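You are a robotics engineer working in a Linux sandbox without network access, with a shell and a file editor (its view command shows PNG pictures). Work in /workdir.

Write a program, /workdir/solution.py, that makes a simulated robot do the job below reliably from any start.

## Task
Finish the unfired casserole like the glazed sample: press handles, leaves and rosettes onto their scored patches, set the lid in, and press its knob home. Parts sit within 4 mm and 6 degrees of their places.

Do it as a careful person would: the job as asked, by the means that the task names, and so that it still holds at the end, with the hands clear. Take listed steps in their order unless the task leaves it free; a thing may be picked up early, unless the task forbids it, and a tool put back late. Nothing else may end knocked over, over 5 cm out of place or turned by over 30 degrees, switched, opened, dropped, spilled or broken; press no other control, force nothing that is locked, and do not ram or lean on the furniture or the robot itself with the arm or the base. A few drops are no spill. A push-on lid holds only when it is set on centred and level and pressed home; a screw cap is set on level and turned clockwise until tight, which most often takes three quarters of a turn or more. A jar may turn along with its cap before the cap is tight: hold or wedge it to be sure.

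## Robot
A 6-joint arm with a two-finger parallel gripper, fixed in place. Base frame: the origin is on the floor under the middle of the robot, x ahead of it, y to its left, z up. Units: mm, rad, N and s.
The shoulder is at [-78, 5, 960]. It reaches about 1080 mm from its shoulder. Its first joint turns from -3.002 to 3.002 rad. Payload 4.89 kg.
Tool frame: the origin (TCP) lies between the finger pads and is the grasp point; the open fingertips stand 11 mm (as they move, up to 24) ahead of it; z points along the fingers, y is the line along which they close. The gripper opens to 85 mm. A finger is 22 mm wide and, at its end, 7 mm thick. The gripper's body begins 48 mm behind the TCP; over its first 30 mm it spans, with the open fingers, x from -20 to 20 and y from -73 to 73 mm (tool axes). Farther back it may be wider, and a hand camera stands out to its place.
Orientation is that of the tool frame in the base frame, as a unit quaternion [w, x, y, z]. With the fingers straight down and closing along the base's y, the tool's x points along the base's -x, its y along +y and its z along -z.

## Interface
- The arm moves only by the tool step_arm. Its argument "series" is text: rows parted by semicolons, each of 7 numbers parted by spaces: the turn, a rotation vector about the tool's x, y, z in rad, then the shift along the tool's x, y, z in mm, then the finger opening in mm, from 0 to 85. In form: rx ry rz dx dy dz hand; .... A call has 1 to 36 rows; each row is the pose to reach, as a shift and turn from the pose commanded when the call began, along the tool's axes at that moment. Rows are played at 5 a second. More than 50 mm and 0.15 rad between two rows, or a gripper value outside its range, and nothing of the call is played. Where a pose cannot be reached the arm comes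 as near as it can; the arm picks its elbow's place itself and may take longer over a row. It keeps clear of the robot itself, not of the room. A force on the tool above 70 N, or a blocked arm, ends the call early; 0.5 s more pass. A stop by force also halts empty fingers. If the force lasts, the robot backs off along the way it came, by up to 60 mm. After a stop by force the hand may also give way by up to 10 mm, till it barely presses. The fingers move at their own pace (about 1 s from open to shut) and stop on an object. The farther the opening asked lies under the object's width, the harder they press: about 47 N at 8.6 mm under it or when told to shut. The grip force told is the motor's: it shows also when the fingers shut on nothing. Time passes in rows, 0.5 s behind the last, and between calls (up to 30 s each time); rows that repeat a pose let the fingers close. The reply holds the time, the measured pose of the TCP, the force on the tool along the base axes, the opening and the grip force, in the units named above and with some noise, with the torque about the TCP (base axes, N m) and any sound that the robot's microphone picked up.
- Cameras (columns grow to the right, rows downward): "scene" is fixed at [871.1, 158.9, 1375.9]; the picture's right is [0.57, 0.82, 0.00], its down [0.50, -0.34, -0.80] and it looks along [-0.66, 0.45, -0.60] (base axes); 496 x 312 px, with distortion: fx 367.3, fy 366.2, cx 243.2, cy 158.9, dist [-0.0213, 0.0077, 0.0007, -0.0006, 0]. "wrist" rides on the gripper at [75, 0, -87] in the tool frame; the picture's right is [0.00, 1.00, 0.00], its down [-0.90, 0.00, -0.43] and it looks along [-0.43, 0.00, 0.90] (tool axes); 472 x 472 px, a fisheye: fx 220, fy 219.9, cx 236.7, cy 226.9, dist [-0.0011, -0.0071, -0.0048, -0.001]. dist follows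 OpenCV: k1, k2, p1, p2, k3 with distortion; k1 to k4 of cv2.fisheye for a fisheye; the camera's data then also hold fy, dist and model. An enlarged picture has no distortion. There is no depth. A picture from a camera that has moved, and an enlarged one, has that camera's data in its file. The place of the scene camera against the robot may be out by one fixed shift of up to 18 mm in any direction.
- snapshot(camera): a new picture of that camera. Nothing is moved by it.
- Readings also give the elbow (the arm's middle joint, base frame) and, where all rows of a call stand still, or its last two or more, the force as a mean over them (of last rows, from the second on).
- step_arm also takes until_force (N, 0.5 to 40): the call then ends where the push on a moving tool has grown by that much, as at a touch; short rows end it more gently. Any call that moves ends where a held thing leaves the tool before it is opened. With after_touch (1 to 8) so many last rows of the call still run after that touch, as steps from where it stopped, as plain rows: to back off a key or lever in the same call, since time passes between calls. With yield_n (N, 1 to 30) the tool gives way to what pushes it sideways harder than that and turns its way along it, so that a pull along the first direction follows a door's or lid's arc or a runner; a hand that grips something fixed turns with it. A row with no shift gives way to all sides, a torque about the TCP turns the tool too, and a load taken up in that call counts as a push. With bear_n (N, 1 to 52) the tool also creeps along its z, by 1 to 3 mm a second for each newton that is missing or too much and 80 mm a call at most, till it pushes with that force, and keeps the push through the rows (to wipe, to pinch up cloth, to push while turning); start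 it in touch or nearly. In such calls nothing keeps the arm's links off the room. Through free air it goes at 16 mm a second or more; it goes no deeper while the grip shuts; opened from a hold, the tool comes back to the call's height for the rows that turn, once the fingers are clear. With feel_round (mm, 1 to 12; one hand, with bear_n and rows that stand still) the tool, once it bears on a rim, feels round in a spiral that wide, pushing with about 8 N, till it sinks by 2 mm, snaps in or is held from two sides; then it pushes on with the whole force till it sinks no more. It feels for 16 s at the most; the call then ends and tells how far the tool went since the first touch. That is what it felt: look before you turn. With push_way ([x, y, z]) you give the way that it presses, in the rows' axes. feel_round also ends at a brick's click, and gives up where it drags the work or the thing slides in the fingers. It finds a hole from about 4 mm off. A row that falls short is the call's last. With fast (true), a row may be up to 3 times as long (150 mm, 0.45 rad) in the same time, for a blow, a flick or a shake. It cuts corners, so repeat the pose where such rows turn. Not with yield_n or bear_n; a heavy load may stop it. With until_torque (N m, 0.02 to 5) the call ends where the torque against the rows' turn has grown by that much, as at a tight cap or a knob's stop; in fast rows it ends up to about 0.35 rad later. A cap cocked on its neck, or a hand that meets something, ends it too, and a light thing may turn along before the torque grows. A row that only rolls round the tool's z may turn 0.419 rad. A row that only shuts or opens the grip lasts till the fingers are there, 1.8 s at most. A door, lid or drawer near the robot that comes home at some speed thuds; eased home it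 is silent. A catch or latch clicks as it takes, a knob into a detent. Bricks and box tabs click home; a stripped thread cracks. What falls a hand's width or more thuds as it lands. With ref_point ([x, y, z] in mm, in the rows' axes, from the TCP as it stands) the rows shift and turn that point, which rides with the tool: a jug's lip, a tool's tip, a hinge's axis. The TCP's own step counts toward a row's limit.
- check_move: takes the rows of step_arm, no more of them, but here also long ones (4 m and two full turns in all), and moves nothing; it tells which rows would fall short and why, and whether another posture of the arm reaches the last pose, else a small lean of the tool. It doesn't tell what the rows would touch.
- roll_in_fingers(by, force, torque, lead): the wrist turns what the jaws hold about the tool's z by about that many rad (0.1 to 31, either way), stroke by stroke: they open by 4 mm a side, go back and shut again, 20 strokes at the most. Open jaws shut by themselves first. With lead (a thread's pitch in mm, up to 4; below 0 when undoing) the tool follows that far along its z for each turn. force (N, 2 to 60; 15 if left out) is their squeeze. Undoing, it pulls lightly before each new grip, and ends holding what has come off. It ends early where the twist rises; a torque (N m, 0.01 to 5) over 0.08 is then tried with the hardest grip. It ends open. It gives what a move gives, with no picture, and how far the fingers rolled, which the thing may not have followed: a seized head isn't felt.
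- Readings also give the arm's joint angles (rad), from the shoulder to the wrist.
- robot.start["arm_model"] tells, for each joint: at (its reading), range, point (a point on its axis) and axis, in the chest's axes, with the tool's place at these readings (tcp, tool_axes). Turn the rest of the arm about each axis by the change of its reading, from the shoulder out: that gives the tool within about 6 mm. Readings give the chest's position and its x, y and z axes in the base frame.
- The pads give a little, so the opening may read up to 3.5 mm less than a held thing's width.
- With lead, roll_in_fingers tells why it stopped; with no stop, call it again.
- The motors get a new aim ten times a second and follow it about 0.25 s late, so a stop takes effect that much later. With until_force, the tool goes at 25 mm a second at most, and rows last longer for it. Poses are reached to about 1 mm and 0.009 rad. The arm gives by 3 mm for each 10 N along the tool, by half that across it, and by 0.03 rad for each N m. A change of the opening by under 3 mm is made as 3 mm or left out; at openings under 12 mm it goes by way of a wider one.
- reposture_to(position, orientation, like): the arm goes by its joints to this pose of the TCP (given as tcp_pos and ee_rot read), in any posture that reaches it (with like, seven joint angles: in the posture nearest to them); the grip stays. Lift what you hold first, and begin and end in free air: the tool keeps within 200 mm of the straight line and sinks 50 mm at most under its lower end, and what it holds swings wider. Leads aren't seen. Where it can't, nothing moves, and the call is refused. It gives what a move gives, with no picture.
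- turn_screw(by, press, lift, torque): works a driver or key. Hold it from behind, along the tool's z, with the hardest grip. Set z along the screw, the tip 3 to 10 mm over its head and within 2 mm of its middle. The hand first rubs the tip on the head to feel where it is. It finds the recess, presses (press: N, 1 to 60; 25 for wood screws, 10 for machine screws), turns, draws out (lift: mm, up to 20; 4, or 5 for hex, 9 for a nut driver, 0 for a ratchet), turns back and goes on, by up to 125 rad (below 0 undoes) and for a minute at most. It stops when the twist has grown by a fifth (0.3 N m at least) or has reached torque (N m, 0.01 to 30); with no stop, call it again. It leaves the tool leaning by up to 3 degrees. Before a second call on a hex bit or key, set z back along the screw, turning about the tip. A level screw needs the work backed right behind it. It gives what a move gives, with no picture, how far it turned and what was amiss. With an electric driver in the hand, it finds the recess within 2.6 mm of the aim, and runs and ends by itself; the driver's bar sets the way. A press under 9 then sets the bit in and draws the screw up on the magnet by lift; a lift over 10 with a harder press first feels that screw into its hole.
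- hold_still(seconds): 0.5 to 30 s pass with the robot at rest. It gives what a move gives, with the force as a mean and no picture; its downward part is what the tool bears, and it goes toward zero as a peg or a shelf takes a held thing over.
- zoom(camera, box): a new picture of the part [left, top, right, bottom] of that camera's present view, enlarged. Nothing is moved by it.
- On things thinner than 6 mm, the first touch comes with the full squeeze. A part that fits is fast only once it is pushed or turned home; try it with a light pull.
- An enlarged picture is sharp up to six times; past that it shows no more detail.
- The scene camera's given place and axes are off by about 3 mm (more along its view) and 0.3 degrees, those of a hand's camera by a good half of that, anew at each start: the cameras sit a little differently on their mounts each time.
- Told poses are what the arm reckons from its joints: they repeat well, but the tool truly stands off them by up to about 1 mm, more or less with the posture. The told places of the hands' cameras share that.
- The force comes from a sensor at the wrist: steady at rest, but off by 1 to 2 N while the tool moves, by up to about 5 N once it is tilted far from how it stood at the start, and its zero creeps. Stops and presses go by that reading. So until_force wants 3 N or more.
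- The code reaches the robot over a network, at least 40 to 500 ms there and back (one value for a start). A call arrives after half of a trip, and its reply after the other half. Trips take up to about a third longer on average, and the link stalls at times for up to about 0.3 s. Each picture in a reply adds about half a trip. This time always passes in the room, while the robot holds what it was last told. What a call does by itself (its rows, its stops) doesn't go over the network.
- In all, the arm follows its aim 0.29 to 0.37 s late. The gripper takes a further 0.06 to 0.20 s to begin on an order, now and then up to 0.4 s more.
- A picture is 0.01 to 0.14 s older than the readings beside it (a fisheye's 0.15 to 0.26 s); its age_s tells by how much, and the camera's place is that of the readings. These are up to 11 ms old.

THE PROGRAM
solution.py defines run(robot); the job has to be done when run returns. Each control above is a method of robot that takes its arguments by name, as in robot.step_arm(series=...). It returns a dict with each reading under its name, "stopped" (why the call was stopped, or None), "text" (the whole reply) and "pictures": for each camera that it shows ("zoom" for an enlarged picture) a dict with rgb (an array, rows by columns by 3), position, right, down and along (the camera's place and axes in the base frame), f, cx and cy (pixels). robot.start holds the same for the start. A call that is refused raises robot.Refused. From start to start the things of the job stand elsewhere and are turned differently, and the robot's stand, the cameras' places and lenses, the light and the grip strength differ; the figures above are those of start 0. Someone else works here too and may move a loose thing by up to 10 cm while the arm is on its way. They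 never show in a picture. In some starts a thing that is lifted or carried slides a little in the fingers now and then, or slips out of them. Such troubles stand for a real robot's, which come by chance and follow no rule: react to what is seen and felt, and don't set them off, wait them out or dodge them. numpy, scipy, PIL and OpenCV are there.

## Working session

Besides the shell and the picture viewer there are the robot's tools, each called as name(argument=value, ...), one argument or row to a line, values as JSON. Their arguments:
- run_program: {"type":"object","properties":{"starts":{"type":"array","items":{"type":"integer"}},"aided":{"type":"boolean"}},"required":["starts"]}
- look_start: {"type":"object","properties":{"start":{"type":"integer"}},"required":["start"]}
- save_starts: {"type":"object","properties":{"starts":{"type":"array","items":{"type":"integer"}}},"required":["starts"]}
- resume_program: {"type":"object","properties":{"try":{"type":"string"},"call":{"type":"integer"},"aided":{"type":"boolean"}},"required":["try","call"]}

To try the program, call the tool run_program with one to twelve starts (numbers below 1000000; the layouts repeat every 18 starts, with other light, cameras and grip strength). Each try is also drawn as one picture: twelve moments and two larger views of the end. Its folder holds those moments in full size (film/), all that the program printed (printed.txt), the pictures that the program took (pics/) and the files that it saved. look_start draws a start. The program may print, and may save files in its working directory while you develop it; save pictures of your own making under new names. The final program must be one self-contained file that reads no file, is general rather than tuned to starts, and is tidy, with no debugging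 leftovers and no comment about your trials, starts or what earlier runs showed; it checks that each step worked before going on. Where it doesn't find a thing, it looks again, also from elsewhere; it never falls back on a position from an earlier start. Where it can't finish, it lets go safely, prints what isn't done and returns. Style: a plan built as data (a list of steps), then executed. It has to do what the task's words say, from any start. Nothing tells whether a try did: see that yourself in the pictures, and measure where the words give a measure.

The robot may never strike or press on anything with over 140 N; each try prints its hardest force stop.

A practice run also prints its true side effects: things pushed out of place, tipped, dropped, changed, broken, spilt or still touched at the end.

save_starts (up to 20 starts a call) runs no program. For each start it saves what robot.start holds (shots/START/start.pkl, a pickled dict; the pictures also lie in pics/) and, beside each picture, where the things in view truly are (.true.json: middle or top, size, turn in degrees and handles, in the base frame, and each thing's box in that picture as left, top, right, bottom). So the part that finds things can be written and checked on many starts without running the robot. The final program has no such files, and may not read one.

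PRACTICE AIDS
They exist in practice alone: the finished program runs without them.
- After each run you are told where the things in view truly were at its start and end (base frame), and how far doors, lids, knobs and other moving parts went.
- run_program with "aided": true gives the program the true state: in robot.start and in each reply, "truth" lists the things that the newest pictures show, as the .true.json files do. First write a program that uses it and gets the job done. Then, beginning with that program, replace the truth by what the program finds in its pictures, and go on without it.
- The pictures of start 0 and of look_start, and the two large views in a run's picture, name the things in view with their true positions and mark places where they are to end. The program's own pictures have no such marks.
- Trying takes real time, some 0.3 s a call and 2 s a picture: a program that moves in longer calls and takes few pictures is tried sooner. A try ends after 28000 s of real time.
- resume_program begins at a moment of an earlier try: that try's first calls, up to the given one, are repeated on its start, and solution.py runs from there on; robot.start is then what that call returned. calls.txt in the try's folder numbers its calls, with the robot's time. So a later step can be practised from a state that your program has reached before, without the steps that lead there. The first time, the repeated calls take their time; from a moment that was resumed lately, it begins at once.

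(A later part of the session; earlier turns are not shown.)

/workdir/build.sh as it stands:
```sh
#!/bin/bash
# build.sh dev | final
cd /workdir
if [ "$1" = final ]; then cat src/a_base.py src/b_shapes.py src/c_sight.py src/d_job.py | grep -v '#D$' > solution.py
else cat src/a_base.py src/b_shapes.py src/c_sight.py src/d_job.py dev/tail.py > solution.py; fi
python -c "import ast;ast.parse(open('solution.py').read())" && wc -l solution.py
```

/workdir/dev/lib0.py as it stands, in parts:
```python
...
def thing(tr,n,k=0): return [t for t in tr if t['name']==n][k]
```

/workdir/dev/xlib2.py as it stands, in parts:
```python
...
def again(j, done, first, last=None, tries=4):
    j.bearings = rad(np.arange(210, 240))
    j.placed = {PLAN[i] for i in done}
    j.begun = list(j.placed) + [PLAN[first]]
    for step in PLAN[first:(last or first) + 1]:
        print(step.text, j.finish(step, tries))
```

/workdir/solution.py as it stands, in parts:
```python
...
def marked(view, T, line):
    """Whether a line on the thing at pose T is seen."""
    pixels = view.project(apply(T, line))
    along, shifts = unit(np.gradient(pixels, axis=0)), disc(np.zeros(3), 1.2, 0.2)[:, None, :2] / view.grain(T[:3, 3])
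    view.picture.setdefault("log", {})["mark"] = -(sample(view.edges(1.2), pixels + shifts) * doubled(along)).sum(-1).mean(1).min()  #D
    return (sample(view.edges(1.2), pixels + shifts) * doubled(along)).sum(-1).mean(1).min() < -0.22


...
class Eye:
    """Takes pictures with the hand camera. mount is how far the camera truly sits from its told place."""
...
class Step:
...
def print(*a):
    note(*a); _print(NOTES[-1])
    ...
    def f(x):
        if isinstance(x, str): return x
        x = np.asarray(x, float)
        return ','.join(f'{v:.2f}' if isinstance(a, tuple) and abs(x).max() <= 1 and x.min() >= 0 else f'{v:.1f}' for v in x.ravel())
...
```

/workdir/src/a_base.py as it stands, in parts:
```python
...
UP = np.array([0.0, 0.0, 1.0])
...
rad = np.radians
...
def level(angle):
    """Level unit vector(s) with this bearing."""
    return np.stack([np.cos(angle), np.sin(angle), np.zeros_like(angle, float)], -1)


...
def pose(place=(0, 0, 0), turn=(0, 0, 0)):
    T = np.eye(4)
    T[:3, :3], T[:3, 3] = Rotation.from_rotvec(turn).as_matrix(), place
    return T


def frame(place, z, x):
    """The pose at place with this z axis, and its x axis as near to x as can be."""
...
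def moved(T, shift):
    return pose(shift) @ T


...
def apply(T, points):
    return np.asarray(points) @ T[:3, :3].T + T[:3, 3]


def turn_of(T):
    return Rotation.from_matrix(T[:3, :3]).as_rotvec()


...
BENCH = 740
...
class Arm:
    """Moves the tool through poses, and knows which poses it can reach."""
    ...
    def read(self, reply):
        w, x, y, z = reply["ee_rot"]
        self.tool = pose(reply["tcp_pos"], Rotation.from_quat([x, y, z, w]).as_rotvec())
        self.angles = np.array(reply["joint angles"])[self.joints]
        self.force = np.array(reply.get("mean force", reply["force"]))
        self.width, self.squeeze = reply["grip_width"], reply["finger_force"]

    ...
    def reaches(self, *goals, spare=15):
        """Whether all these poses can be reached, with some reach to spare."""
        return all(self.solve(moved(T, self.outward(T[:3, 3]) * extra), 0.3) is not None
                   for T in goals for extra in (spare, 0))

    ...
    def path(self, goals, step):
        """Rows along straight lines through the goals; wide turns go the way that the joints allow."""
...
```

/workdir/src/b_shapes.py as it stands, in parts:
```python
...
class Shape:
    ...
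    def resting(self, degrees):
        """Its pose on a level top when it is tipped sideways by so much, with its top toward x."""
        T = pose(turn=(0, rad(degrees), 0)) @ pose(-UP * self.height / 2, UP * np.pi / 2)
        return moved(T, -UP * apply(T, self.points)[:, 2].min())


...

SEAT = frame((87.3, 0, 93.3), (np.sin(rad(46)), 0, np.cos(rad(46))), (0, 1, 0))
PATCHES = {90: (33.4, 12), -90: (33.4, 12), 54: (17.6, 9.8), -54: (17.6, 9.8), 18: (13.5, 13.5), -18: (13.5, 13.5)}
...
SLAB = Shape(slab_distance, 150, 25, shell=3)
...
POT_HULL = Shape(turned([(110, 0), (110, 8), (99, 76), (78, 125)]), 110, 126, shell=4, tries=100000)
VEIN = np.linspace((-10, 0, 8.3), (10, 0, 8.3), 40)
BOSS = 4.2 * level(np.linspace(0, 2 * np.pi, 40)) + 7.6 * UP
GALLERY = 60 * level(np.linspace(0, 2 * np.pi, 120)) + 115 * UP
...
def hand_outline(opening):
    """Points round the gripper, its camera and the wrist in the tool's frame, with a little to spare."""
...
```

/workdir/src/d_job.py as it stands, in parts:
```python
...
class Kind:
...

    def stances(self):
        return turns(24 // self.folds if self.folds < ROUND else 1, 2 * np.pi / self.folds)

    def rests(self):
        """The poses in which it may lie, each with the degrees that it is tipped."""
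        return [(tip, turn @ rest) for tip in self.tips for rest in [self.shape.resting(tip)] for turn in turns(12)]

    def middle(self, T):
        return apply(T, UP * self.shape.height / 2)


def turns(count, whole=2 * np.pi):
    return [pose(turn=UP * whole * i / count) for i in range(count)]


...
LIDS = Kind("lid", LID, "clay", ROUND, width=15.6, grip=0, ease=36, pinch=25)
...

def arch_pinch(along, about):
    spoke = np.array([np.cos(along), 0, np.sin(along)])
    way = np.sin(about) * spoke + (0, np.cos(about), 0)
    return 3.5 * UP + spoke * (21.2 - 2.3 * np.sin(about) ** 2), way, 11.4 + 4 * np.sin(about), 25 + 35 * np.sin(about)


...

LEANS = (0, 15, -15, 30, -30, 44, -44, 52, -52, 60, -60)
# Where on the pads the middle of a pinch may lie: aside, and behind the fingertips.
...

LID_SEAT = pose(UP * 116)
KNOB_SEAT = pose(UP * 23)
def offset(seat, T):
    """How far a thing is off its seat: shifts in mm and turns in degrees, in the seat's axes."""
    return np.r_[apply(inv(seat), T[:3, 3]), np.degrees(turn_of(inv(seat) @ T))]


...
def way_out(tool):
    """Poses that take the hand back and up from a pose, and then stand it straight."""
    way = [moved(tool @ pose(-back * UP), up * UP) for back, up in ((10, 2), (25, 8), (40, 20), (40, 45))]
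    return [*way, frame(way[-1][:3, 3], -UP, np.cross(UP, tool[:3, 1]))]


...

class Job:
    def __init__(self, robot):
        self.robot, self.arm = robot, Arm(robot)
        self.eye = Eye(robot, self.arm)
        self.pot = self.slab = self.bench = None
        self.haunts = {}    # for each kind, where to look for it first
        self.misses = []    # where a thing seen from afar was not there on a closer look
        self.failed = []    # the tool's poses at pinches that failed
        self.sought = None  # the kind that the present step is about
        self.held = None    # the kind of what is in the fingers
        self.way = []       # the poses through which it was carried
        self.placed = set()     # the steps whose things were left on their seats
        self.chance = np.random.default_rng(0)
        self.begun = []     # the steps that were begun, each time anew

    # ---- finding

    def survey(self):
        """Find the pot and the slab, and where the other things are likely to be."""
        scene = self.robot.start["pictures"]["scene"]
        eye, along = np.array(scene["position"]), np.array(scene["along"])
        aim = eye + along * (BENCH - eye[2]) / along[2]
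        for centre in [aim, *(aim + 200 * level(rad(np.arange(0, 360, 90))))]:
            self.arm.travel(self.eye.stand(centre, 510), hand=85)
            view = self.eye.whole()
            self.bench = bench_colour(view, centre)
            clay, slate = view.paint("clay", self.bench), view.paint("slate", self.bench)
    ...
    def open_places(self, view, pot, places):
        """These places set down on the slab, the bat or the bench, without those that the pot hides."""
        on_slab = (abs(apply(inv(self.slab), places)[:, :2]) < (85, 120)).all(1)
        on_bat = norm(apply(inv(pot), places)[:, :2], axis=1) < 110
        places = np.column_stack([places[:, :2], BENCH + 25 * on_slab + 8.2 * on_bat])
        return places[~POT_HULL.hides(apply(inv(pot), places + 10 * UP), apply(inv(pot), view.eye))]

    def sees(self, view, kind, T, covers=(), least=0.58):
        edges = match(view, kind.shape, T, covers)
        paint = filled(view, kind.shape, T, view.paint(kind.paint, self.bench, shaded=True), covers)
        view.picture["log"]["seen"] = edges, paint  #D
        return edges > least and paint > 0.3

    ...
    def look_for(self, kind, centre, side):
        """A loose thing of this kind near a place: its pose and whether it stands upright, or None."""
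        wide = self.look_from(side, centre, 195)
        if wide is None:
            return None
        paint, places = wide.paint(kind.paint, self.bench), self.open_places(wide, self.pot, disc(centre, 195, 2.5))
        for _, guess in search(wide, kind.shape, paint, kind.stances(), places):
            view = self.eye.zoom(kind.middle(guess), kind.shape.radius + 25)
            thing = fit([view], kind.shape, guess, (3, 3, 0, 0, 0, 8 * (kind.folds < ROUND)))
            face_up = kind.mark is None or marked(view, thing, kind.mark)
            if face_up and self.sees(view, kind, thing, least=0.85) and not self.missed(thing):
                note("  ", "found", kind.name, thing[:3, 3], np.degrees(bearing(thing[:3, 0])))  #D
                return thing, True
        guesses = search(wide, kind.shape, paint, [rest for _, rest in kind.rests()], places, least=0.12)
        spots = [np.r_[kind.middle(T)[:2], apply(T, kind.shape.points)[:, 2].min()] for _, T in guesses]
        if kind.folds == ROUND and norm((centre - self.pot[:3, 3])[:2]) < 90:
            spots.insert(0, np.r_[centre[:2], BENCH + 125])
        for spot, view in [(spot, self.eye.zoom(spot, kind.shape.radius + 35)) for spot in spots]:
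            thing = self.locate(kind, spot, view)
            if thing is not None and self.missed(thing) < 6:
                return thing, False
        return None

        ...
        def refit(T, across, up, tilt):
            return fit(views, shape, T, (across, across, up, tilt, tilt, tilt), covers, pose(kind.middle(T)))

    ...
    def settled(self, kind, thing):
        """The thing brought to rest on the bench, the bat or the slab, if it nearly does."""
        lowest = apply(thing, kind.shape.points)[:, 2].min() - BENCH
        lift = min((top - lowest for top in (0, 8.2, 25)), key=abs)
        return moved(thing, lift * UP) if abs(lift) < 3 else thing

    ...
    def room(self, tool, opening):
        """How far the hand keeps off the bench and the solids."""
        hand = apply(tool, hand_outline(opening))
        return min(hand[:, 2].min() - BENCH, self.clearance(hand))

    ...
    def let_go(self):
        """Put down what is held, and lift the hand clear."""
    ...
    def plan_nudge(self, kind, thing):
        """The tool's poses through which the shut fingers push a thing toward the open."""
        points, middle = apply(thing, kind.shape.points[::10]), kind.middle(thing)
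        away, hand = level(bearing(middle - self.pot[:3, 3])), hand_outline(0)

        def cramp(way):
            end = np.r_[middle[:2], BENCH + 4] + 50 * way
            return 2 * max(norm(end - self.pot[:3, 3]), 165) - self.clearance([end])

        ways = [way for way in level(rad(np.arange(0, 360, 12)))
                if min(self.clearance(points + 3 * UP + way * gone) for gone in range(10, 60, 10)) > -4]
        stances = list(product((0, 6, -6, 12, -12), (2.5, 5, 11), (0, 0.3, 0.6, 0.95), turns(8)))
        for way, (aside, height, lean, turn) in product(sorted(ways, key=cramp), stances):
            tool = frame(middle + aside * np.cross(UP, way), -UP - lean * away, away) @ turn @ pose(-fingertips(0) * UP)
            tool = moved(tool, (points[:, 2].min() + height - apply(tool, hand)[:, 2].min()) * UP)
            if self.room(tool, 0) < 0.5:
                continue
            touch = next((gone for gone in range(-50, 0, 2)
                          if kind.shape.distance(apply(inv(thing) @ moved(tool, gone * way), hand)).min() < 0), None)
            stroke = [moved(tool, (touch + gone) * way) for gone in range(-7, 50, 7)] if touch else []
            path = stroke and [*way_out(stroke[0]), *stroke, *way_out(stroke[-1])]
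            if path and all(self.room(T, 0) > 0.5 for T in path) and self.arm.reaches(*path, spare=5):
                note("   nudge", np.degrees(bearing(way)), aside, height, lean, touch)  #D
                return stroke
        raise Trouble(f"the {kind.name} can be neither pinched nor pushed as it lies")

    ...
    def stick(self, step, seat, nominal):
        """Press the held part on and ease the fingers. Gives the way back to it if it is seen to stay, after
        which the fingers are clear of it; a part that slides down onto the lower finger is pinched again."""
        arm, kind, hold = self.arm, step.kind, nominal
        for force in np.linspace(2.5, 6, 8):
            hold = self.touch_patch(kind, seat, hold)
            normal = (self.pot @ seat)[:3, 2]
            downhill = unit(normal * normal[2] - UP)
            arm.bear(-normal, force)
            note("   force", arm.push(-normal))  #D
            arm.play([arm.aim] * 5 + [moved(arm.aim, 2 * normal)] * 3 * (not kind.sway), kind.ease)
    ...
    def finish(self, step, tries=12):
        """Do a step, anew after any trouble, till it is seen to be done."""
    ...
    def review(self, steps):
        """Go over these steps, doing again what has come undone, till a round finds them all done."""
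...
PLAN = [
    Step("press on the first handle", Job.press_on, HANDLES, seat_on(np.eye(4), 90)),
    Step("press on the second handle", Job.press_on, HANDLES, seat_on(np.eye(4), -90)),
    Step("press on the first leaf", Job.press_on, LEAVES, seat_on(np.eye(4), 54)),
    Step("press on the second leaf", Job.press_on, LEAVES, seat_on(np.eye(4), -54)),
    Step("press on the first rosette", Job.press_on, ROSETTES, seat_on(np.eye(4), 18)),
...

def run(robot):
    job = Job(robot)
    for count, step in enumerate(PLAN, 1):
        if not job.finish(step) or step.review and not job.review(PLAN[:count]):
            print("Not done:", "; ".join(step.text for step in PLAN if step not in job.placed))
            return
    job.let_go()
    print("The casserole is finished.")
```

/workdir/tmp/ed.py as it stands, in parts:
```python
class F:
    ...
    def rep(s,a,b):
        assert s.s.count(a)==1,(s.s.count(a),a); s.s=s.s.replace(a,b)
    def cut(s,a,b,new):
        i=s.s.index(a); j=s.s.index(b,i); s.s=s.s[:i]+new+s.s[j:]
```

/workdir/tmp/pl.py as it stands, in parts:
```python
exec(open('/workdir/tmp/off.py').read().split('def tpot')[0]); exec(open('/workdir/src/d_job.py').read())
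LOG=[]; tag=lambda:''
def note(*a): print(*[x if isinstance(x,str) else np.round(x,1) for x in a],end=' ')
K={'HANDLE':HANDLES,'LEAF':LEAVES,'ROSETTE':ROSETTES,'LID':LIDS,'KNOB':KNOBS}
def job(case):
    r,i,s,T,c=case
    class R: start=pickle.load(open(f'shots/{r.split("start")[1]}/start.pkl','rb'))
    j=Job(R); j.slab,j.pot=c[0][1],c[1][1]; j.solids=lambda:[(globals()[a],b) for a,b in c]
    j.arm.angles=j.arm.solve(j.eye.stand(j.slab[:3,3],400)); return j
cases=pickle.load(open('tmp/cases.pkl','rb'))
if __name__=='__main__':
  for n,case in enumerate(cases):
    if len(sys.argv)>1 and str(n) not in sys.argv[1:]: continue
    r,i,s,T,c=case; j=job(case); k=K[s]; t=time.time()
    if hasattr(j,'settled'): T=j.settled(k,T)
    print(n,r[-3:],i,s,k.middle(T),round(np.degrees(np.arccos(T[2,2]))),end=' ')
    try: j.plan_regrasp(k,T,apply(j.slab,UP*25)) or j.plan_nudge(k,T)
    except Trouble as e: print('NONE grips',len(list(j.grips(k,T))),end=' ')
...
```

run_program(
  starts=[33,34,35,36,37,38,39,40,41],
)

```text
start 33: the program ran to its end; ended at 521 s after 258 calls; force stops 0; side effects: none; picture: runs/078_start33/film.png
truly, at the start (base frame, mm): loop handle middle [558.0, 583.0, 780.0], turned 46.0 degrees; loop handle middle [615.0, 527.0, 780.0], turned 46.0 degrees; clay leaf middle [502.0, 525.0, 769.0], turned -44.0 degrees; clay leaf middle [559.0, 470.0, 769.0], turned -44.0 degrees; clay rosette middle [446.0, 468.0, 769.0], turned -44.0 degrees; clay rosette middle [504.0, 412.0, 769.0], turned -44.0 degrees; knobless lid middle [162.0, 774.0, 757.0], turned 59.0 degrees; clay knob middle [311.0, 534.0, 754.0], turned -57.0 degrees
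truly, at the end (base frame, mm): loop handle middle [453.0, 606.0, 844.0], turned 45.0 degrees; loop handle middle [314.0, 744.0, 843.0], turned 45.0 degrees; clay leaf middle [294.0, 689.0, 836.0], turned -99.0 degrees; clay leaf middle [398.0, 586.0, 837.0], turned 9.0 degrees; clay rosette middle [303.0, 634.0, 836.0], turned 28.0 degrees; clay rosette middle [342.0, 595.0, 836.0], turned 64.0 degrees; knobless lid middle [384.0, 674.0, 873.0], turned 44.0 degrees; clay knob middle [384.0, 674.0, 893.0], turned -42.0 degrees; unfired casserole middle [384.0, 675.0, 803.0], turned -45.0 degrees; slate slab middle [531.0, 497.0, 752.0], turned -44.0 degrees; glazed sample middle [527.0, 986.0, 929.0], turned -45.0 degrees
The casserole is finished. #116 c258

start 34: the program ran to its end; ended at 736 s after 338 calls; force stops 0; side effects: none; picture: runs/078_start34/film.png
truly, at the start (base frame, mm): loop handle middle [410.0, 578.0, 780.0], turned 45.0 degrees; loop handle middle [467.0, 521.0, 780.0], turned 45.0 degrees; clay leaf middle [354.0, 521.0, 769.0], turned -45.0 degrees; clay leaf middle [410.0, 465.0, 769.0], turned -45.0 degrees; clay rosette middle [297.0, 465.0, 769.0], turned -45.0 degrees; clay rosette middle [353.0, 408.0, 769.0], turned -45.0 degrees; knobless lid middle [76.0, 831.0, 757.0], turned -4.0 degrees; clay knob middle [58.0, 649.0, 754.0], turned -123.0 degrees; white witness cone middle [-109.0, 839.0, 774.0], turned -45.0 degrees; unfired casserole middle [244.0, 675.0, 803.0], turned -45.0 degrees; pink witness cone middle [-83.0, 864.0, 774.0], turned -45.0 degrees; dark cone rack middle [-85.0, 863.0, 748.0], turned 45.0 degrees; yellow witness cone middle [-58.0, 890.0, 774.0], turned -45.0 degrees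; three-point stilt middle [-185.0, 911.0, 746.0], turned -45.0 degrees; little red lid middle [-110.0, 965.0, 753.0], turned -45.0 degrees
truly, at the end (base frame, mm): loop handle middle [173.0, 744.0, 843.0], turned 45.0 degrees; loop handle middle [311.0, 605.0, 844.0], turned 45.0 degrees; clay leaf middle [152.0, 687.0, 835.0], turned -100.0 degrees; clay leaf middle [256.0, 585.0, 836.0], turned -171.0 degrees; clay rosette middle [161.0, 633.0, 836.0], turned 27.0 degrees; clay rosette middle [201.0, 593.0, 836.0], turned 63.0 degrees; knobless lid middle [242.0, 673.0, 873.0], turned -19.0 degrees; clay knob middle [242.0, 673.0, 893.0], turned -139.0 degrees; unfired casserole middle [242.0, 674.0, 803.0], turned -45.0 degrees; slate slab middle [382.0, 493.0, 752.0], turned -45.0 degrees; glazed sample middle [385.0, 986.0, 929.0], turned -45.0 degrees
truly, parts that move: brown carton left top flap turns from 90 (shut) to 0 (open) degrees: 0 at the start, 0 to 0 on the way, 0 at the end; brown carton left wall turns from 90 (shut) to 0 (open) degrees: 2 at the start, 2 to 2 on the way, 2 at the end; brown carton left bottom flap turns from 90 (shut) to 0 (open) degrees: 0 at the start, 0 to 0 on the way, 0 at the end
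press on the first handle: the handle sits askew in the fingers #22 c56
The casserole is finished. #143 c338

start 35: the program ran to its end; ended at 584 s after 313 calls; force stops 0; side effects: none; picture: runs/078_start35/film.png
truly, at the start (base frame, mm): loop handle middle [508.0, 531.0, 780.0], turned 48.0 degrees; loop handle middle [567.0, 477.0, 780.0], turned 48.0 degrees; clay leaf middle [454.0, 472.0, 769.0], turned -42.0 degrees; clay leaf middle [513.0, 418.0, 769.0], turned -42.0 degrees; clay rosette middle [400.0, 413.0, 769.0], turned -42.0 degrees; clay rosette middle [459.0, 359.0, 769.0], turned -42.0 degrees; knobless lid middle [253.0, 905.0, 757.0], turned 64.0 degrees; clay knob middle [187.0, 683.0, 754.0], turned -138.0 degrees; slate slab middle [484.0, 445.0, 752.0], turned -42.0 degrees; unfired casserole middle [350.0, 640.0, 803.0], turned -45.0 degrees; red tape gun middle [668.0, 306.0, 769.0], turned 55.0 degrees
truly, at the end (base frame, mm): loop handle middle [419.0, 572.0, 843.0], turned 45.0 degrees; loop handle middle [280.0, 711.0, 843.0], turned 44.0 degrees; clay leaf middle [362.0, 552.0, 836.0], turned 9.0 degrees; clay leaf middle [259.0, 653.0, 836.0], turned 81.0 degrees; clay rosette middle [268.0, 600.0, 836.0], turned 27.0 degrees; clay rosette middle [309.0, 560.0, 836.0], turned 63.0 degrees; knobless lid middle [348.0, 641.0, 873.0], turned 48.0 degrees; clay knob middle [348.0, 641.0, 893.0], turned 177.0 degrees; unfired casserole middle [348.0, 641.0, 803.0], turned -45.0 degrees; slate slab middle [484.0, 445.0, 752.0], turned -42.0 degrees; glazed sample middle [491.0, 951.0, 929.0], turned -45.0 degrees
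truly, parts that move: brown carton left top flap turns from 90 (shut) to 0 (open) degrees: 0 at the start, 0 to 0 on the way, 0 at the end; brown carton left wall turns from 90 (shut) to 0 (open) degrees: 2 at the start, 2 to 2 on the way, 2 at the end; brown carton left bottom flap turns from 90 (shut) to 0 (open) degrees: 0 at the start, 0 to 0 on the way, 0 at the end; brown carton front bottom flap turns from 90 (shut) to 0 (open) degrees: 0 at the start, 0 to 0 on the way, 0 at the end
press on the first leaf: the leaf is not where it was #41 c101
The casserole is finished. #136 c313

start 36: the program ran to its end; ended at 570 s after 268 calls; force stops 0; side effects: none; picture: runs/078_start36/film.png
truly, at the start (base frame, mm): loop handle middle [552.0, 565.0, 780.0], turned 46.0 degrees; loop handle middle [609.0, 509.0, 780.0], turned 46.0 degrees; clay leaf middle [496.0, 508.0, 769.0], turned -44.0 degrees; clay leaf middle [553.0, 452.0, 769.0], turned -44.0 degrees; clay rosette middle [440.0, 451.0, 769.0], turned -44.0 degrees; clay rosette middle [497.0, 395.0, 769.0], turned -44.0 degrees; knobless lid middle [312.0, 963.0, 757.0], turned -47.0 degrees; clay knob middle [166.0, 647.0, 754.0], turned -64.0 degrees; unfired casserole middle [385.0, 675.0, 803.0], turned -45.0 degrees; slate slab middle [525.0, 480.0, 752.0], turned -44.0 degrees
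truly, at the end (base frame, mm): loop handle middle [452.0, 607.0, 843.0], turned 46.0 degrees; loop handle middle [311.0, 745.0, 843.0], turned 45.0 degrees; clay leaf middle [292.0, 689.0, 836.0], turned -98.0 degrees; clay leaf middle [397.0, 587.0, 836.0], turned 10.0 degrees; clay rosette middle [302.0, 634.0, 836.0], turned 27.0 degrees; clay rosette middle [342.0, 595.0, 836.0], turned 64.0 degrees; knobless lid middle [384.0, 676.0, 873.0], turned -61.0 degrees; clay knob middle [384.0, 676.0, 893.0], turned -78.0 degrees; unfired casserole middle [382.0, 676.0, 803.0], turned -44.0 degrees; slate slab middle [525.0, 480.0, 752.0], turned -44.0 degrees; glazed sample middle [527.0, 986.0, 929.0], turned -45.0 degrees
truly, parts that move: brown carton left top flap turns from 90 (shut) to 0 (open) degrees: 0 at the start, 0 to 0 on the way, 0 at the end; brown carton left wall turns from 90 (shut) to 0 (open) degrees: 2 at the start, 2 to 2 on the way, 2 at the end; brown carton front top flap turns from 90 (shut) to 0 (open) degrees: 0 at the start, 0 to 0 on the way, 0 at the end; brown carton left bottom flap turns from 90 (shut) to 0 (open) degrees: 0 at the start, 0 to 0 on the way, 0 at the end; brown carton front bottom flap turns from 90 (shut) to 0 (open) degrees: 0 at the start, 0 to 0 on the way, 0 at the end
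The casserole is finished. #118 c268

start 37: the program ran to its end; ended at 668 s after 327 calls; force stops 0; side effects: none; picture: runs/078_start37/film.png
truly, at the start (base frame, mm): loop handle middle [456.0, 619.0, 780.0], turned 45.0 degrees; loop handle middle [513.0, 562.0, 780.0], turned 45.0 degrees; clay leaf middle [400.0, 562.0, 769.0], turned -45.0 degrees; clay leaf middle [456.0, 506.0, 769.0], turned -45.0 degrees; clay rosette middle [343.0, 506.0, 769.0], turned -45.0 degrees; clay rosette middle [400.0, 449.0, 769.0], turned -45.0 degrees; knobless lid middle [158.0, 972.0, 757.0], turned 125.0 degrees; clay knob middle [91.0, 802.0, 754.0], turned 90.0 degrees; unfired casserole middle [279.0, 711.0, 803.0], turned -45.0 degrees
truly, at the end (base frame, mm): loop handle middle [210.0, 780.0, 843.0], turned 44.0 degrees; loop handle middle [348.0, 639.0, 843.0], turned 44.0 degrees; clay leaf middle [189.0, 725.0, 835.0], turned -100.0 degrees; clay leaf middle [291.0, 620.0, 836.0], turned -171.0 degrees; clay rosette middle [197.0, 669.0, 835.0], turned 27.0 degrees; clay rosette middle [237.0, 630.0, 837.0], turned 62.0 degrees; knobless lid middle [279.0, 710.0, 873.0], turned 109.0 degrees; clay knob middle [279.0, 710.0, 893.0], turned 75.0 degrees; unfired casserole middle [279.0, 710.0, 803.0], turned -46.0 degrees; slate slab middle [428.0, 534.0, 752.0], turned -45.0 degrees; glazed sample middle [421.0, 1022.0, 929.0], turned -45.0 degrees
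truly, parts that move: brown carton left top flap turns from 90 (shut) to 0 (open) degrees: 0 at the start, 0 to 0 on the way, 0 at the end; brown carton left wall turns from 90 (shut) to 0 (open) degrees: 2 at the start, 2 to 2 on the way, 2 at the end; brown carton front top flap turns from 90 (shut) to 0 (open) degrees: 0 at the start, 0 to 0 on the way, 0 at the end; brown carton left bottom flap turns from 90 (shut) to 0 (open) degrees: 0 at the start, 0 to 0 on the way, 0 at the end; brown carton front bottom flap turns from 90 (shut) to 0 (open) degrees: 0 at the start, 0 to 0 on the way, 0 at the end
press on the second handle: the handle is not where it was #31 c82
The casserole is finished. #139 c327

start 38: the program ran to its end; ended at 622 s after 287 calls; force stops 0; side effects: none; picture: runs/078_start38/film.png
truly, at the start (base frame, mm): loop handle middle [603.0, 555.0, 780.0], turned 45.0 degrees; loop handle middle [659.0, 499.0, 780.0], turned 45.0 degrees; clay leaf middle [546.0, 499.0, 769.0], turned -45.0 degrees; clay leaf middle [603.0, 442.0, 769.0], turned -45.0 degrees; clay rosette middle [490.0, 442.0, 769.0], turned -45.0 degrees; clay rosette middle [546.0, 386.0, 769.0], turned -45.0 degrees; knobless lid middle [229.0, 756.0, 757.0], turned -74.0 degrees; clay knob middle [130.0, 658.0, 754.0], turned 113.0 degrees; slate slab middle [575.0, 470.0, 752.0], turned -45.0 degrees; unfired casserole middle [385.0, 605.0, 803.0], turned -45.0 degrees; red tape gun middle [704.0, 271.0, 769.0], turned 55.0 degrees
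truly, at the end (base frame, mm): loop handle middle [452.0, 535.0, 843.0], turned 45.0 degrees; loop handle middle [314.0, 674.0, 844.0], turned 45.0 degrees; clay leaf middle [397.0, 516.0, 836.0], turned -170.0 degrees; clay leaf middle [294.0, 618.0, 836.0], turned -99.0 degrees; clay rosette middle [342.0, 525.0, 836.0], turned -117.0 degrees; clay rosette middle [303.0, 564.0, 836.0], turned 27.0 degrees; knobless lid middle [383.0, 605.0, 873.0], turned -89.0 degrees; clay knob middle [383.0, 605.0, 893.0], turned 99.0 degrees; unfired casserole middle [383.0, 605.0, 803.0], turned -45.0 degrees; slate slab middle [575.0, 470.0, 752.0], turned -45.0 degrees; glazed sample middle [527.0, 916.0, 929.0], turned -45.0 degrees
truly, parts that move: brown carton left top flap turns from 90 (shut) to 0 (open) degrees: 0 at the start, 0 to 0 on the way, 0 at the end; brown carton left wall turns from 90 (shut) to 0 (open) degrees: 2 at the start, 2 to 2 on the way, 2 at the end; brown carton left bottom flap turns from 90 (shut) to 0 (open) degrees: 0 at the start, 0 to 0 on the way, 0 at the end
press on the first leaf: the leaf is not where it was #32 c72
The casserole is finished. #125 c287

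start 39: the program ran to its end; ended at 562 s after 282 calls; force stops 0; side effects: none; picture: runs/078_start39/film.png
truly, at the start (base frame, mm): loop handle middle [491.0, 531.0, 780.0], turned 47.0 degrees; loop handle middle [549.0, 476.0, 780.0], turned 47.0 degrees; clay leaf middle [436.0, 473.0, 769.0], turned -43.0 degrees; clay leaf middle [494.0, 418.0, 769.0], turned -43.0 degrees; clay rosette middle [381.0, 414.0, 769.0], turned -43.0 degrees; clay rosette middle [439.0, 360.0, 769.0], turned -43.0 degrees; knobless lid middle [178.0, 781.0, 757.0], turned 127.0 degrees; clay knob middle [242.0, 463.0, 754.0], turned 2.0 degrees; slate slab middle [465.0, 445.0, 752.0], turned -43.0 degrees; unfired casserole middle [315.0, 605.0, 803.0], turned -45.0 degrees; red tape gun middle [633.0, 271.0, 769.0], turned 55.0 degrees
truly, at the end (base frame, mm): loop handle middle [241.0, 673.0, 843.0], turned 45.0 degrees; loop handle middle [381.0, 536.0, 844.0], turned 45.0 degrees; clay leaf middle [326.0, 515.0, 836.0], turned -171.0 degrees; clay leaf middle [222.0, 618.0, 836.0], turned 81.0 degrees; clay rosette middle [271.0, 523.0, 836.0], turned 63.0 degrees; clay rosette middle [231.0, 562.0, 836.0], turned 28.0 degrees; knobless lid middle [312.0, 605.0, 873.0], turned 113.0 degrees; clay knob middle [312.0, 605.0, 893.0], turned 17.0 degrees; unfired casserole middle [311.0, 604.0, 803.0], turned -45.0 degrees; slate slab middle [465.0, 445.0, 752.0], turned -43.0 degrees; glazed sample middle [456.0, 916.0, 929.0], turned -45.0 degrees
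truly, parts that move: brown carton left top flap turns from 90 (shut) to 0 (open) degrees: 0 at the start, 0 to 0 on the way, 0 at the end; brown carton left wall turns from 90 (shut) to 0 (open) degrees: 2 at the start, 2 to 2 on the way, 2 at the end; brown carton left bottom flap turns from 90 (shut) to 0 (open) degrees: 0 at the start, 0 to 0 on the way, 0 at the end
The casserole is finished. #124 c282

start 40: the program ran to its end; ended at 1015 s after 440 calls; force stops 0; side effects: none; picture: runs/078_start40/film.png
truly, at the start (base frame, mm): loop handle middle [580.0, 536.0, 780.0], turned 41.0 degrees; loop handle middle [631.0, 475.0, 780.0], turned 41.0 degrees; clay leaf middle [519.0, 484.0, 769.0], turned -49.0 degrees; clay leaf middle [571.0, 423.0, 769.0], turned -49.0 degrees; clay rosette middle [458.0, 432.0, 769.0], turned -49.0 degrees; clay rosette middle [510.0, 371.0, 769.0], turned -49.0 degrees; knobless lid middle [273.0, 820.0, 757.0], turned -163.0 degrees; clay knob middle [195.0, 584.0, 754.0], turned -146.0 degrees
truly, at the end (base frame, mm): loop handle middle [316.0, 671.0, 843.0], turned 44.0 degrees; loop handle middle [453.0, 531.0, 843.0], turned 44.0 degrees; clay leaf middle [296.0, 616.0, 835.0], turned 81.0 degrees; clay leaf middle [398.0, 513.0, 835.0], turned 9.0 degrees; clay rosette middle [343.0, 522.0, 835.0], turned -118.0 degrees; clay rosette middle [304.0, 562.0, 835.0], turned 27.0 degrees; knobless lid middle [384.0, 601.0, 872.0], turned 177.0 degrees; clay knob middle [384.0, 601.0, 892.0], turned -162.0 degrees; unfired casserole middle [385.0, 602.0, 802.0], turned -46.0 degrees; slate slab middle [545.0, 453.0, 752.0], turned -49.0 degrees; glazed sample middle [527.0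, 916.0, 929.0], turned -45.0 degrees
truly, parts that move: brown carton left top flap turns from 90 (shut) to 0 (open) degrees: 0 at the start, 0 to 0 on the way, 0 at the end; brown carton left wall turns from 90 (shut) to 0 (open) degrees: 2 at the start, 2 to 2 on the way, 2 at the end; brown carton left bottom flap turns from 90 (shut) to 0 (open) degrees: 0 at the start, 0 to 0 on the way, 0 at the end
press on the second leaf: it slipped out of the fingers #50 c121
press on the second leaf: it slipped out of the fingers #65 c154
press on the second leaf: the leaf is not where it was #73 c171
press on the second leaf: the fingers met something beside the leaf #80 c186
set the lid in: it slipped out of the fingers #143 c330
set the lid in: it slipped out of the fingers #151 c350
The casserole is finished. #188 c440

start 41: the program ran to its end; ended at 629 s after 314 calls; force stops 0; side effects: none; picture: runs/078_start41/film.png
truly, at the start (base frame, mm): loop handle middle [559.0, 577.0, 780.0], turned 45.0 degrees; loop handle middle [615.0, 521.0, 780.0], turned 45.0 degrees; clay leaf middle [502.0, 521.0, 769.0], turned -45.0 degrees; clay leaf middle [558.0, 464.0, 769.0], turned -45.0 degrees; clay rosette middle [445.0, 465.0, 769.0], turned -45.0 degrees; clay rosette middle [502.0, 408.0, 769.0], turned -45.0 degrees; knobless lid middle [204.0, 827.0, 757.0], turned -85.0 degrees; clay knob middle [282.0, 475.0, 754.0], turned -115.0 degrees; white witness cone middle [-3.0, 803.0, 774.0], turned -45.0 degrees
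truly, at the end (base frame, mm): loop handle middle [416.0, 569.0, 843.0], turned 45.0 degrees; loop handle middle [278.0, 708.0, 844.0], turned 45.0 degrees; clay leaf middle [258.0, 652.0, 836.0], turned -99.0 degrees; clay leaf middle [361.0, 549.0, 836.0], turned 9.0 degrees; clay rosette middle [306.0, 558.0, 836.0], turned 65.0 degrees; clay rosette middle [267.0, 597.0, 836.0], turned 27.0 degrees; knobless lid middle [347.0, 638.0, 873.0], turned -100.0 degrees; clay knob middle [347.0, 638.0, 893.0], turned -100.0 degrees; unfired casserole middle [347.0, 638.0, 803.0], turned -45.0 degrees; slate slab middle [530.0, 493.0, 752.0], turned -45.0 degrees; glazed sample middle [491.0, 951.0, 929.0], turned -45.0 degrees
truly, parts that move: brown carton left top flap turns from 90 (shut) to 0 (open) degrees: 0 at the start, 0 to 0 on the way, 0 at the end; brown carton left wall turns from 90 (shut) to 0 (open) degrees: 2 at the start, 2 to 2 on the way, 2 at the end; brown carton left bottom flap turns from 90 (shut) to 0 (open) degrees: 0 at the start, 0 to 0 on the way, 0 at the end; brown carton front top flap turns from 90 (shut) to 0 (open) degrees: 0 at the start, 0 to 0 on the way, 0 at the end
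The casserole is finished. #132 c314
```

```bash
cd /workdir && ls runs/078_start40 && ls runs/078_start40/film | head -30 && grep -n "slipped\|regrasp\|nudge\|locate\|met some\|heard\|not where\|width" runs/078_start40/notes.txt | cut -c1-170; echo; sed -n 1,40p runs/078_start34/notes.txt | cut -c1-150
```

```text
calls.txt
film
film.png
log.pkl
notes.txt
pics
printed.txt
solution.py
00_0s.png
01_43s.png
02_70s.png
03_119s.png
04_152s.png
05_231s.png
06_292s.png
07_422s.png
08_536s.png
09_736s.png
10_868s.png
11_1015s.png
30:press on the second leaf: it slipped out of the fingers #50 c121
33:   locate leaf 269.9,624.2,747.9 86.0 0.98 0.98,0.98,0.98 #64 c146
34:   regrasp 7.0 148.4 lean 44.3 60.0 w 32.0 tip 69.9 room 0.59 #65 c148
35:   width 31.9 17.7 #65 c153
36:press on the second leaf: it slipped out of the fingers #65 c154
40:press on the second leaf: the leaf is not where it was #73 c171
44:press on the second leaf: the fingers met something beside the leaf #80 c186
47:   locate leaf 230.6,590.1,743.7 3.2 0.95 0.98,0.70,0.88 #93 c209
48:   regrasp 32.0 22.9 lean 0.00 -2.2 w 32.0 tip 0.00 room 2.1 #94 c212
49:   width 31.9 16.0 #94 c216
76:set the lid in: it slipped out of the fingers #143 c330
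81:set the lid in: it slipped out of the fingers #151 c350
94:      heard: snap #170 c407

survey 0.99,0.26,0.71,0.41 #1 c2
   lid 75.6,826.5 219.6,307.5 #1 c2
   knob 57.6,646.5 -59.4,874.5 #1 c2
pot 242.9,675.8 -134.9 mount -2.4,-0.3,0.7 0.94,0.89,0.95 #5 c11
   found handle 465.5,522.1,765.0 44.7 #7 c14
handle at 465.8,522.2,765.0 lean 0.00 11.2 21.0 #9 c19
   touch 1.1,-0.4,2.0,-0.5 proud 0.61 #12 c27
   force 3.4 #12 c27
   eased 2.0,1.5,0.6,-0.5 gap -0.9 #14 c30
   touch -0.3,1.6,6.3,1.0 proud 0.34 #16 c38
   touch 0.3,-0.1,-0.7,0.0 proud -0.3 #18 c45
   force 4.2 #18 c45
   eased 0.2,4.3,3.2,-1.2 gap 0.22 #20 c48
press on the first handle: the handle sits askew in the fingers #22 c56
   check -2.5,2.7,-1.8,0.5 0.28,0.85 #24 c65
   check -3.6,-0.6,1.7,-4.6 0.20,0.35 #26 c68
   found handle 465.9,520.5,765.0 45.1 #28 c72
handle at 465.9,520.7,765.0 lean 0.00 11.2 21.4 #30 c77
   touch 0.8,-0.9,0.2,-0.7 proud 0.90 #33 c85
   force 3.8 #33 c86
   eased 0.1,-0.9,-0.1,-0.3 gap 1.6 #35 c89
   check 0.6,0.8,-0.2,-0.4 0.84,1.00 #37 c94
   found handle 409.3,578.4,765.0 44.7 #39 c98
handle at 409.2,578.6,765.0 lean 10.0 11.2 23.1 #41 c103
   touch -0.5,-0.7,-0.1,1.0 proud -0.1 #44 c112
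   force 3.0 #44 c112
   eased 0.0,-0.4,0.4,0.4 gap 1.7 #46 c115
   check -0.5,-0.8,-2.2,-0.8 0.78,1.00 #48 c120
   found leaf 409.1,465.6,765.0 135.0 #50 c123
leaf at 408.4,464.7,765.0 lean 0.00 16.7 17.1 #52 c128
   touch 0.1,-0.8,0.1,0.0 proud 1.3 #55 c137
   force 3.9 #55 c137
   eased 0.4,-0.8,0.2,-0.1 gap 2.8 #57 c140
   check -0.3,0.6,-0.0,-0.1 1.00,0.99 #59 c145
   found leaf 352.5,522.0,765.0 134.7 #61 c148
leaf at 352.1,521.5,765.0 lean 0.00 16.7 16.6 #63 c153
   touch 0.8,-0.9,0.0,-0.3 proud 0.29 #66 c162
   force 3.7 #66 c162
   eased 1.1,-3.2,0.1,-2.6 gap 0.15 #68 c165
   touch 0.9,-0.9,0.0,-1.5 proud 0.28 #70 c173
```

View /workdir/runs/078_start40/film.png

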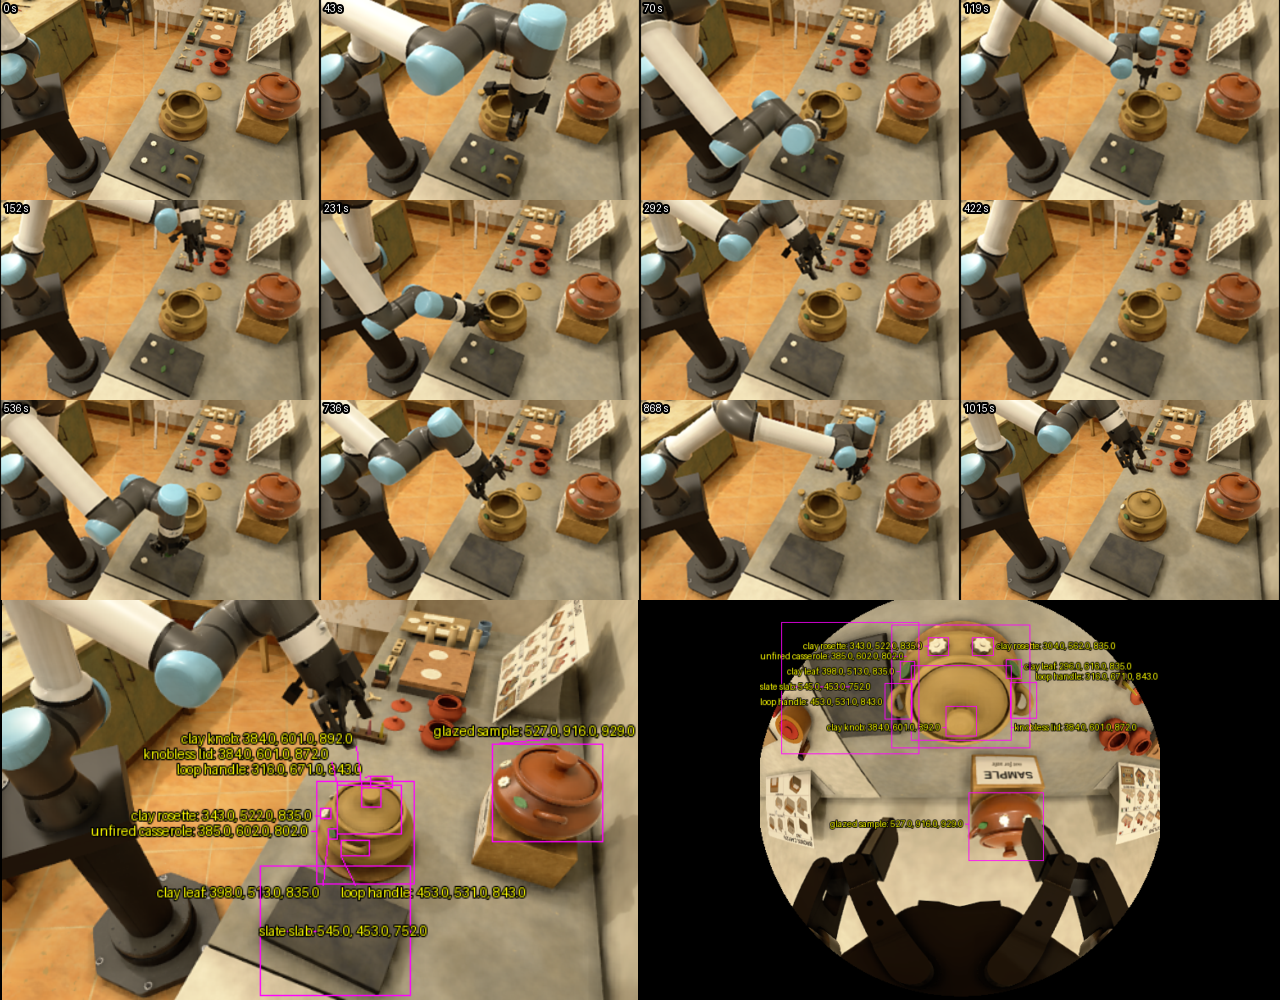

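```bash
cd /workdir && rm -rf tmp/src_078 && cp -r src tmp/src_078 && ./build.sh final && awk 'length>120 {print FILENAME":"FNR": "length}' solution.py | wc -l && for f in src/*.py; do grep -nv '#D$' $f | awk -F: -v f=$f '{l=$0; sub(/^[0-9]+:/,"",l); if (length(l)>120) print f":"$1": "l}'; done; python -m pyflakes solution.py 2>&1 | head; ./build.sh dev
```

```text
1392 solution.py
7
src/b_shapes.py:125: LID = Shape(turned([(66.5, 0), (66.5, 5.2), (50, 13), (30, 20), (8, 23), (8, 33), (6.5, 35)]), 67, 35, shell=2.5, tries=600000)
src/b_shapes.py:126: KNOB = Shape(turned([(13, 0), (10.8, 2.9), (8.8, 9), (11.8, 12.7), (19.2, 17), (18.9, 23.2), (17.3, 25.6), (8, 28)]), 20, 28, tries=150000)
src/d_job.py:259:         guesses = [refit(moved(rest, spot + self.chance.normal(0, shape.radius / 5, 3) * (1, 1, 0)), shape.radius / 4, 0, 15)
src/d_job.py:452:             jaws = frame(apply(thing, middle), way, -UP) @ frame((0, 0, 0), level(rad(degrees)), level(rad(degrees + 90)))
src/d_job.py:468:         foot, finger = (apply(T, points)[:, 2].min() for T, points in ((tool @ held, kind.shape.points), (tool, hand_outline(width))))
src/d_job.py:484:                 if end[:3, 2] @ outward > -0.2 and self.room(moved(end, 4 * UP), width + 10) > 3 and arm.reaches(end, way_out(end)[-1], spare=5):
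src/d_job.py:712:             error, seen = offset(seat, thing), self.sees(view, kind, thing, covers) and not (kind is LIDS and marked(view, self.pot, GALLERY))
python3.13: No module named pyflakes
1459 solution.py
```

```bash
cd /workdir && python - <<'E'
import sys; sys.path.insert(0,'tmp')
from ed import F
with F('src/b_shapes.py') as f:
    f.rep('''(8, 33), (6.5, 35)]), 67, 35, shell=2.5, tries=600000)''','''(8, 33), (6.5, 35)]),
            67, 35, shell=2.5, tries=600000)''')
    f.rep('''(17.3, 25.6), (8, 28)]), 20, 28, tries=150000)''','''(17.3, 25.6), (8, 28)]),
             20, 28, tries=150000)''')
    f.rep('''SEAT = frame((87.3''','''# A patch on the pot's shoulder; and for each patch its bearing in degrees, its half length and its half width.
SEAT = frame((87.3''')
    f.rep('''VEIN = np.linspace''','''
# Lines that show on a leaf and a rosette that lie face up, and in the mouth of a pot that has no lid.
VEIN = np.linspace''')
with F('src/d_job.py') as f:
    f.cut('class Job:','    # ---- finding','''class Job:
    """What is known of the bench, and the actions that the plan's steps are made of."""

    def __init__(self, robot):
        self.robot, self.arm = robot, Arm(robot)
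        self.eye, self.chance = Eye(robot, self.arm), np.random.default_rng(0)
        self.pot = None         # the pot's pose
        self.slab = None        # the slab's pose
        self.bench = None       # the bench's colour
        self.haunts = {}        # for each kind, where to look for it first
        self.misses = []        # the places at which the fingers went for a thing in vain
        self.failed = []        # the tool's poses at pinches that failed
        self.sought = None      # the kind that the present step is about
        self.held = None        # the kind of what is in the fingers
        self.way = []           # the poses through which it was carried
        self.begun = []         # the steps that were begun, each time anew
        self.placed = set()     # the steps whose things were left on their seats

''')
    f.rep('''        guesses = [refit(moved(rest, spot + self.chance.normal(0, shape.radius / 5, 3) * (1, 1, 0)), shape.radius / 4, 0, 15)
                   for _, rest in kind.rests() * (6 // len(kind.tips))]
''','''        guesses = [moved(rest, spot + self.chance.normal(0, shape.radius / 5, 3) * (1, 1, 0))
                   for rest in kind.rests() * (6 // len(kind.tips))]
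        guesses = [refit(T, shape.radius / 4, 0, 15) for T in guesses]
''')
    f.rep('''        """The poses in which it may lie, each with the degrees that it is tipped."""
        return [(tip, turn @ rest) for tip in self.tips for rest in [self.shape.resting(tip)] for turn in turns(12)]''',
'''        """The poses in which it may lie."""
        return [turn @ rest for rest in map(self.shape.resting, self.tips) for turn in turns(12)]''')
    f.rep('[rest for _, rest in kind.rests()]','kind.rests()')
    f.rep('''    def stances(self):
''','''    def stances(self):
        """The poses in which it may stand upright."""
''')
    f.rep('''            jaws = frame(apply(thing, middle), way, -UP) @ frame((0, 0, 0), level(rad(degrees)), level(rad(degrees + 90)))
''','''            jaws = frame(apply(thing, middle), way, -UP) @ frame((0, 0, 0), *level(rad([degrees, degrees + 90])))
''')
    f.rep('''        foot, finger = (apply(T, points)[:, 2].min() for T, points in ((tool @ held, kind.shape.points), (tool, hand_outline(width))))
''','''        foot, finger = lowest(tool @ held, kind.shape.points), lowest(tool, hand_outline(width))
''')
    f.rep('''                if end[:3, 2] @ outward > -0.2 and self.room(moved(end, 4 * UP), width + 10) > 3 and arm.reaches(end, way_out(end)[-1], spare=5):
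''','''                if (end[:3, 2] @ outward > -0.2 and self.room(moved(end, 4 * UP), width + 10) > 3
                        and arm.reaches(end, way_out(end)[-1], spare=5)):
''')
    f.rep('''            error, seen = offset(seat, thing), self.sees(view, kind, thing, covers) and not (kind is LIDS and marked(view, self.pot, GALLERY))
''','''            error, gaping = offset(seat, thing), kind is LIDS and marked(view, self.pot, GALLERY)
            seen = self.sees(view, kind, thing, covers) and not gaping
''')
    f.rep('np.r_[kind.middle(T)[:2], apply(T, kind.shape.points)[:, 2].min()]','np.r_[kind.middle(T)[:2], lowest(T, kind.shape.points)]')
    f.rep('''        lowest = apply(thing, kind.shape.points)[:, 2].min() - BENCH
        lift = min((top - lowest for top in (0, 8.2, 25)), key=abs)
''','''        lift = min(BENCH + np.array([0, BAT_HEIGHT, SLAB.height]) - lowest(thing, kind.shape.points), key=abs)
''')
    f.rep('BENCH + 25 * on_slab + 8.2 * on_bat','BENCH + SLAB.height * on_slab + BAT_HEIGHT * on_bat')
    f.rep('height - apply(tool, hand)[:, 2].min()) * UP)','height - lowest(tool, hand)) * UP)')
    f.rep('''LID_SEAT = pose(UP * 116)''','''BAT_HEIGHT = 8.2
LID_SEAT = pose(UP * 116)''')
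    f.rep('''        """Press the held part on and ease the fingers. Gives the way back to it if it is seen to stay, after
        which the fingers are clear of it; a part that slides down onto the lower finger is pinched again."""''',
'''        """Press the held part on and ease the fingers; if it is seen to slide, pinch it again and press harder."""''')
    f.rep('''def arch_pinch(along, about):
''','''def arch_pinch(along, about):
    """A pinch across a handle's arch, at an angle along the arch and an angle about it."""
''')
    f.rep('''LEANS = (0,''','''# By how many degrees the hand may lean to pinch a fallen thing.
LEANS = (0,''')
    f.rep('''    def sees(self, view, kind, T, covers=(), least=0.58):
''','''    def sees(self, view, kind, T, covers=(), least=0.58):
        """Whether the view shows the outline and the colour of such a thing at pose T."""
''')
    f.cut('def run(robot):','    print("The casserole is finished.")','''def run(robot):
    job = Job(robot)
    try:
        for count, step in enumerate(PLAN, 1):
            if not job.finish(step) or step.review and not job.review(PLAN[:count]):
                undone = [other for other in PLAN if other not in job.placed] or [step]
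                print("Not done:", "; ".join(other.text for other in undone))
                return
    finally:
        job.let_go()
''')
with F('src/a_base.py') as f:
    f.rep('''def turn_of(T):''','''def lowest(T, points):
    return apply(T, points)[:, 2].min()


def turn_of(T):''')
E
grep -n "rests()" -r src dev *.sh tmp/*.py | cut -c1-140; ./build.sh final && awk 'length>120' solution.py | wc -l; python - <<'E'
import ast,re,collections
s=open('/workdir/solution.py').read(); t=ast.parse(s)
names=[n.name for n in ast.walk(t) if isinstance(n,(ast.FunctionDef,ast.ClassDef))]+[x.id for n in t.body if isinstance(n,ast.Assign) for x in n.targets if isinstance(x,ast.Name)]+[a.asname or a.name for n in t.body if isinstance(n,(ast.Import,ast.ImportFrom)) for a in n.names]
print([n for n in names if len(re.findall(r'\b'+n+r'\b',s))<2])
E
python tmp/pl.py 0 1 2 60; ./build.sh dev
```

```text
src/d_job.py:241:        guesses = search(wide, kind.shape, paint, kind.rests(), places, least=0.12)
src/d_job.py:268:                   for rest in kind.rests() * (6 // len(kind.tips))]
1413 solution.py
0
['run']
0 100 37 HANDLE [553.1 568.6 780.7] 0    regrasp 1488 -6.8 lean 0.0 -0.4 w 11.4 tip 0.0 room 13.8 6.0 s
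1 100 89 LEAF [403.2 513.  744.2] 0    regrasp 4 13.1 lean 0.0 -0.4 w 32 tip 0.0 room 0.6 1.0 s
2 100 156 LEAF [402.3 511.7 743.3] 27    nudge 48.0 12 5 0 -14 2.3 s
60 101 150 HANDLE [463.5 587.8 772. ] 97    regrasp 201 88.4 lean -30.0 60.0 w 57.5 tip 7.2 room 2.2 2.6 s
1480 solution.py
```

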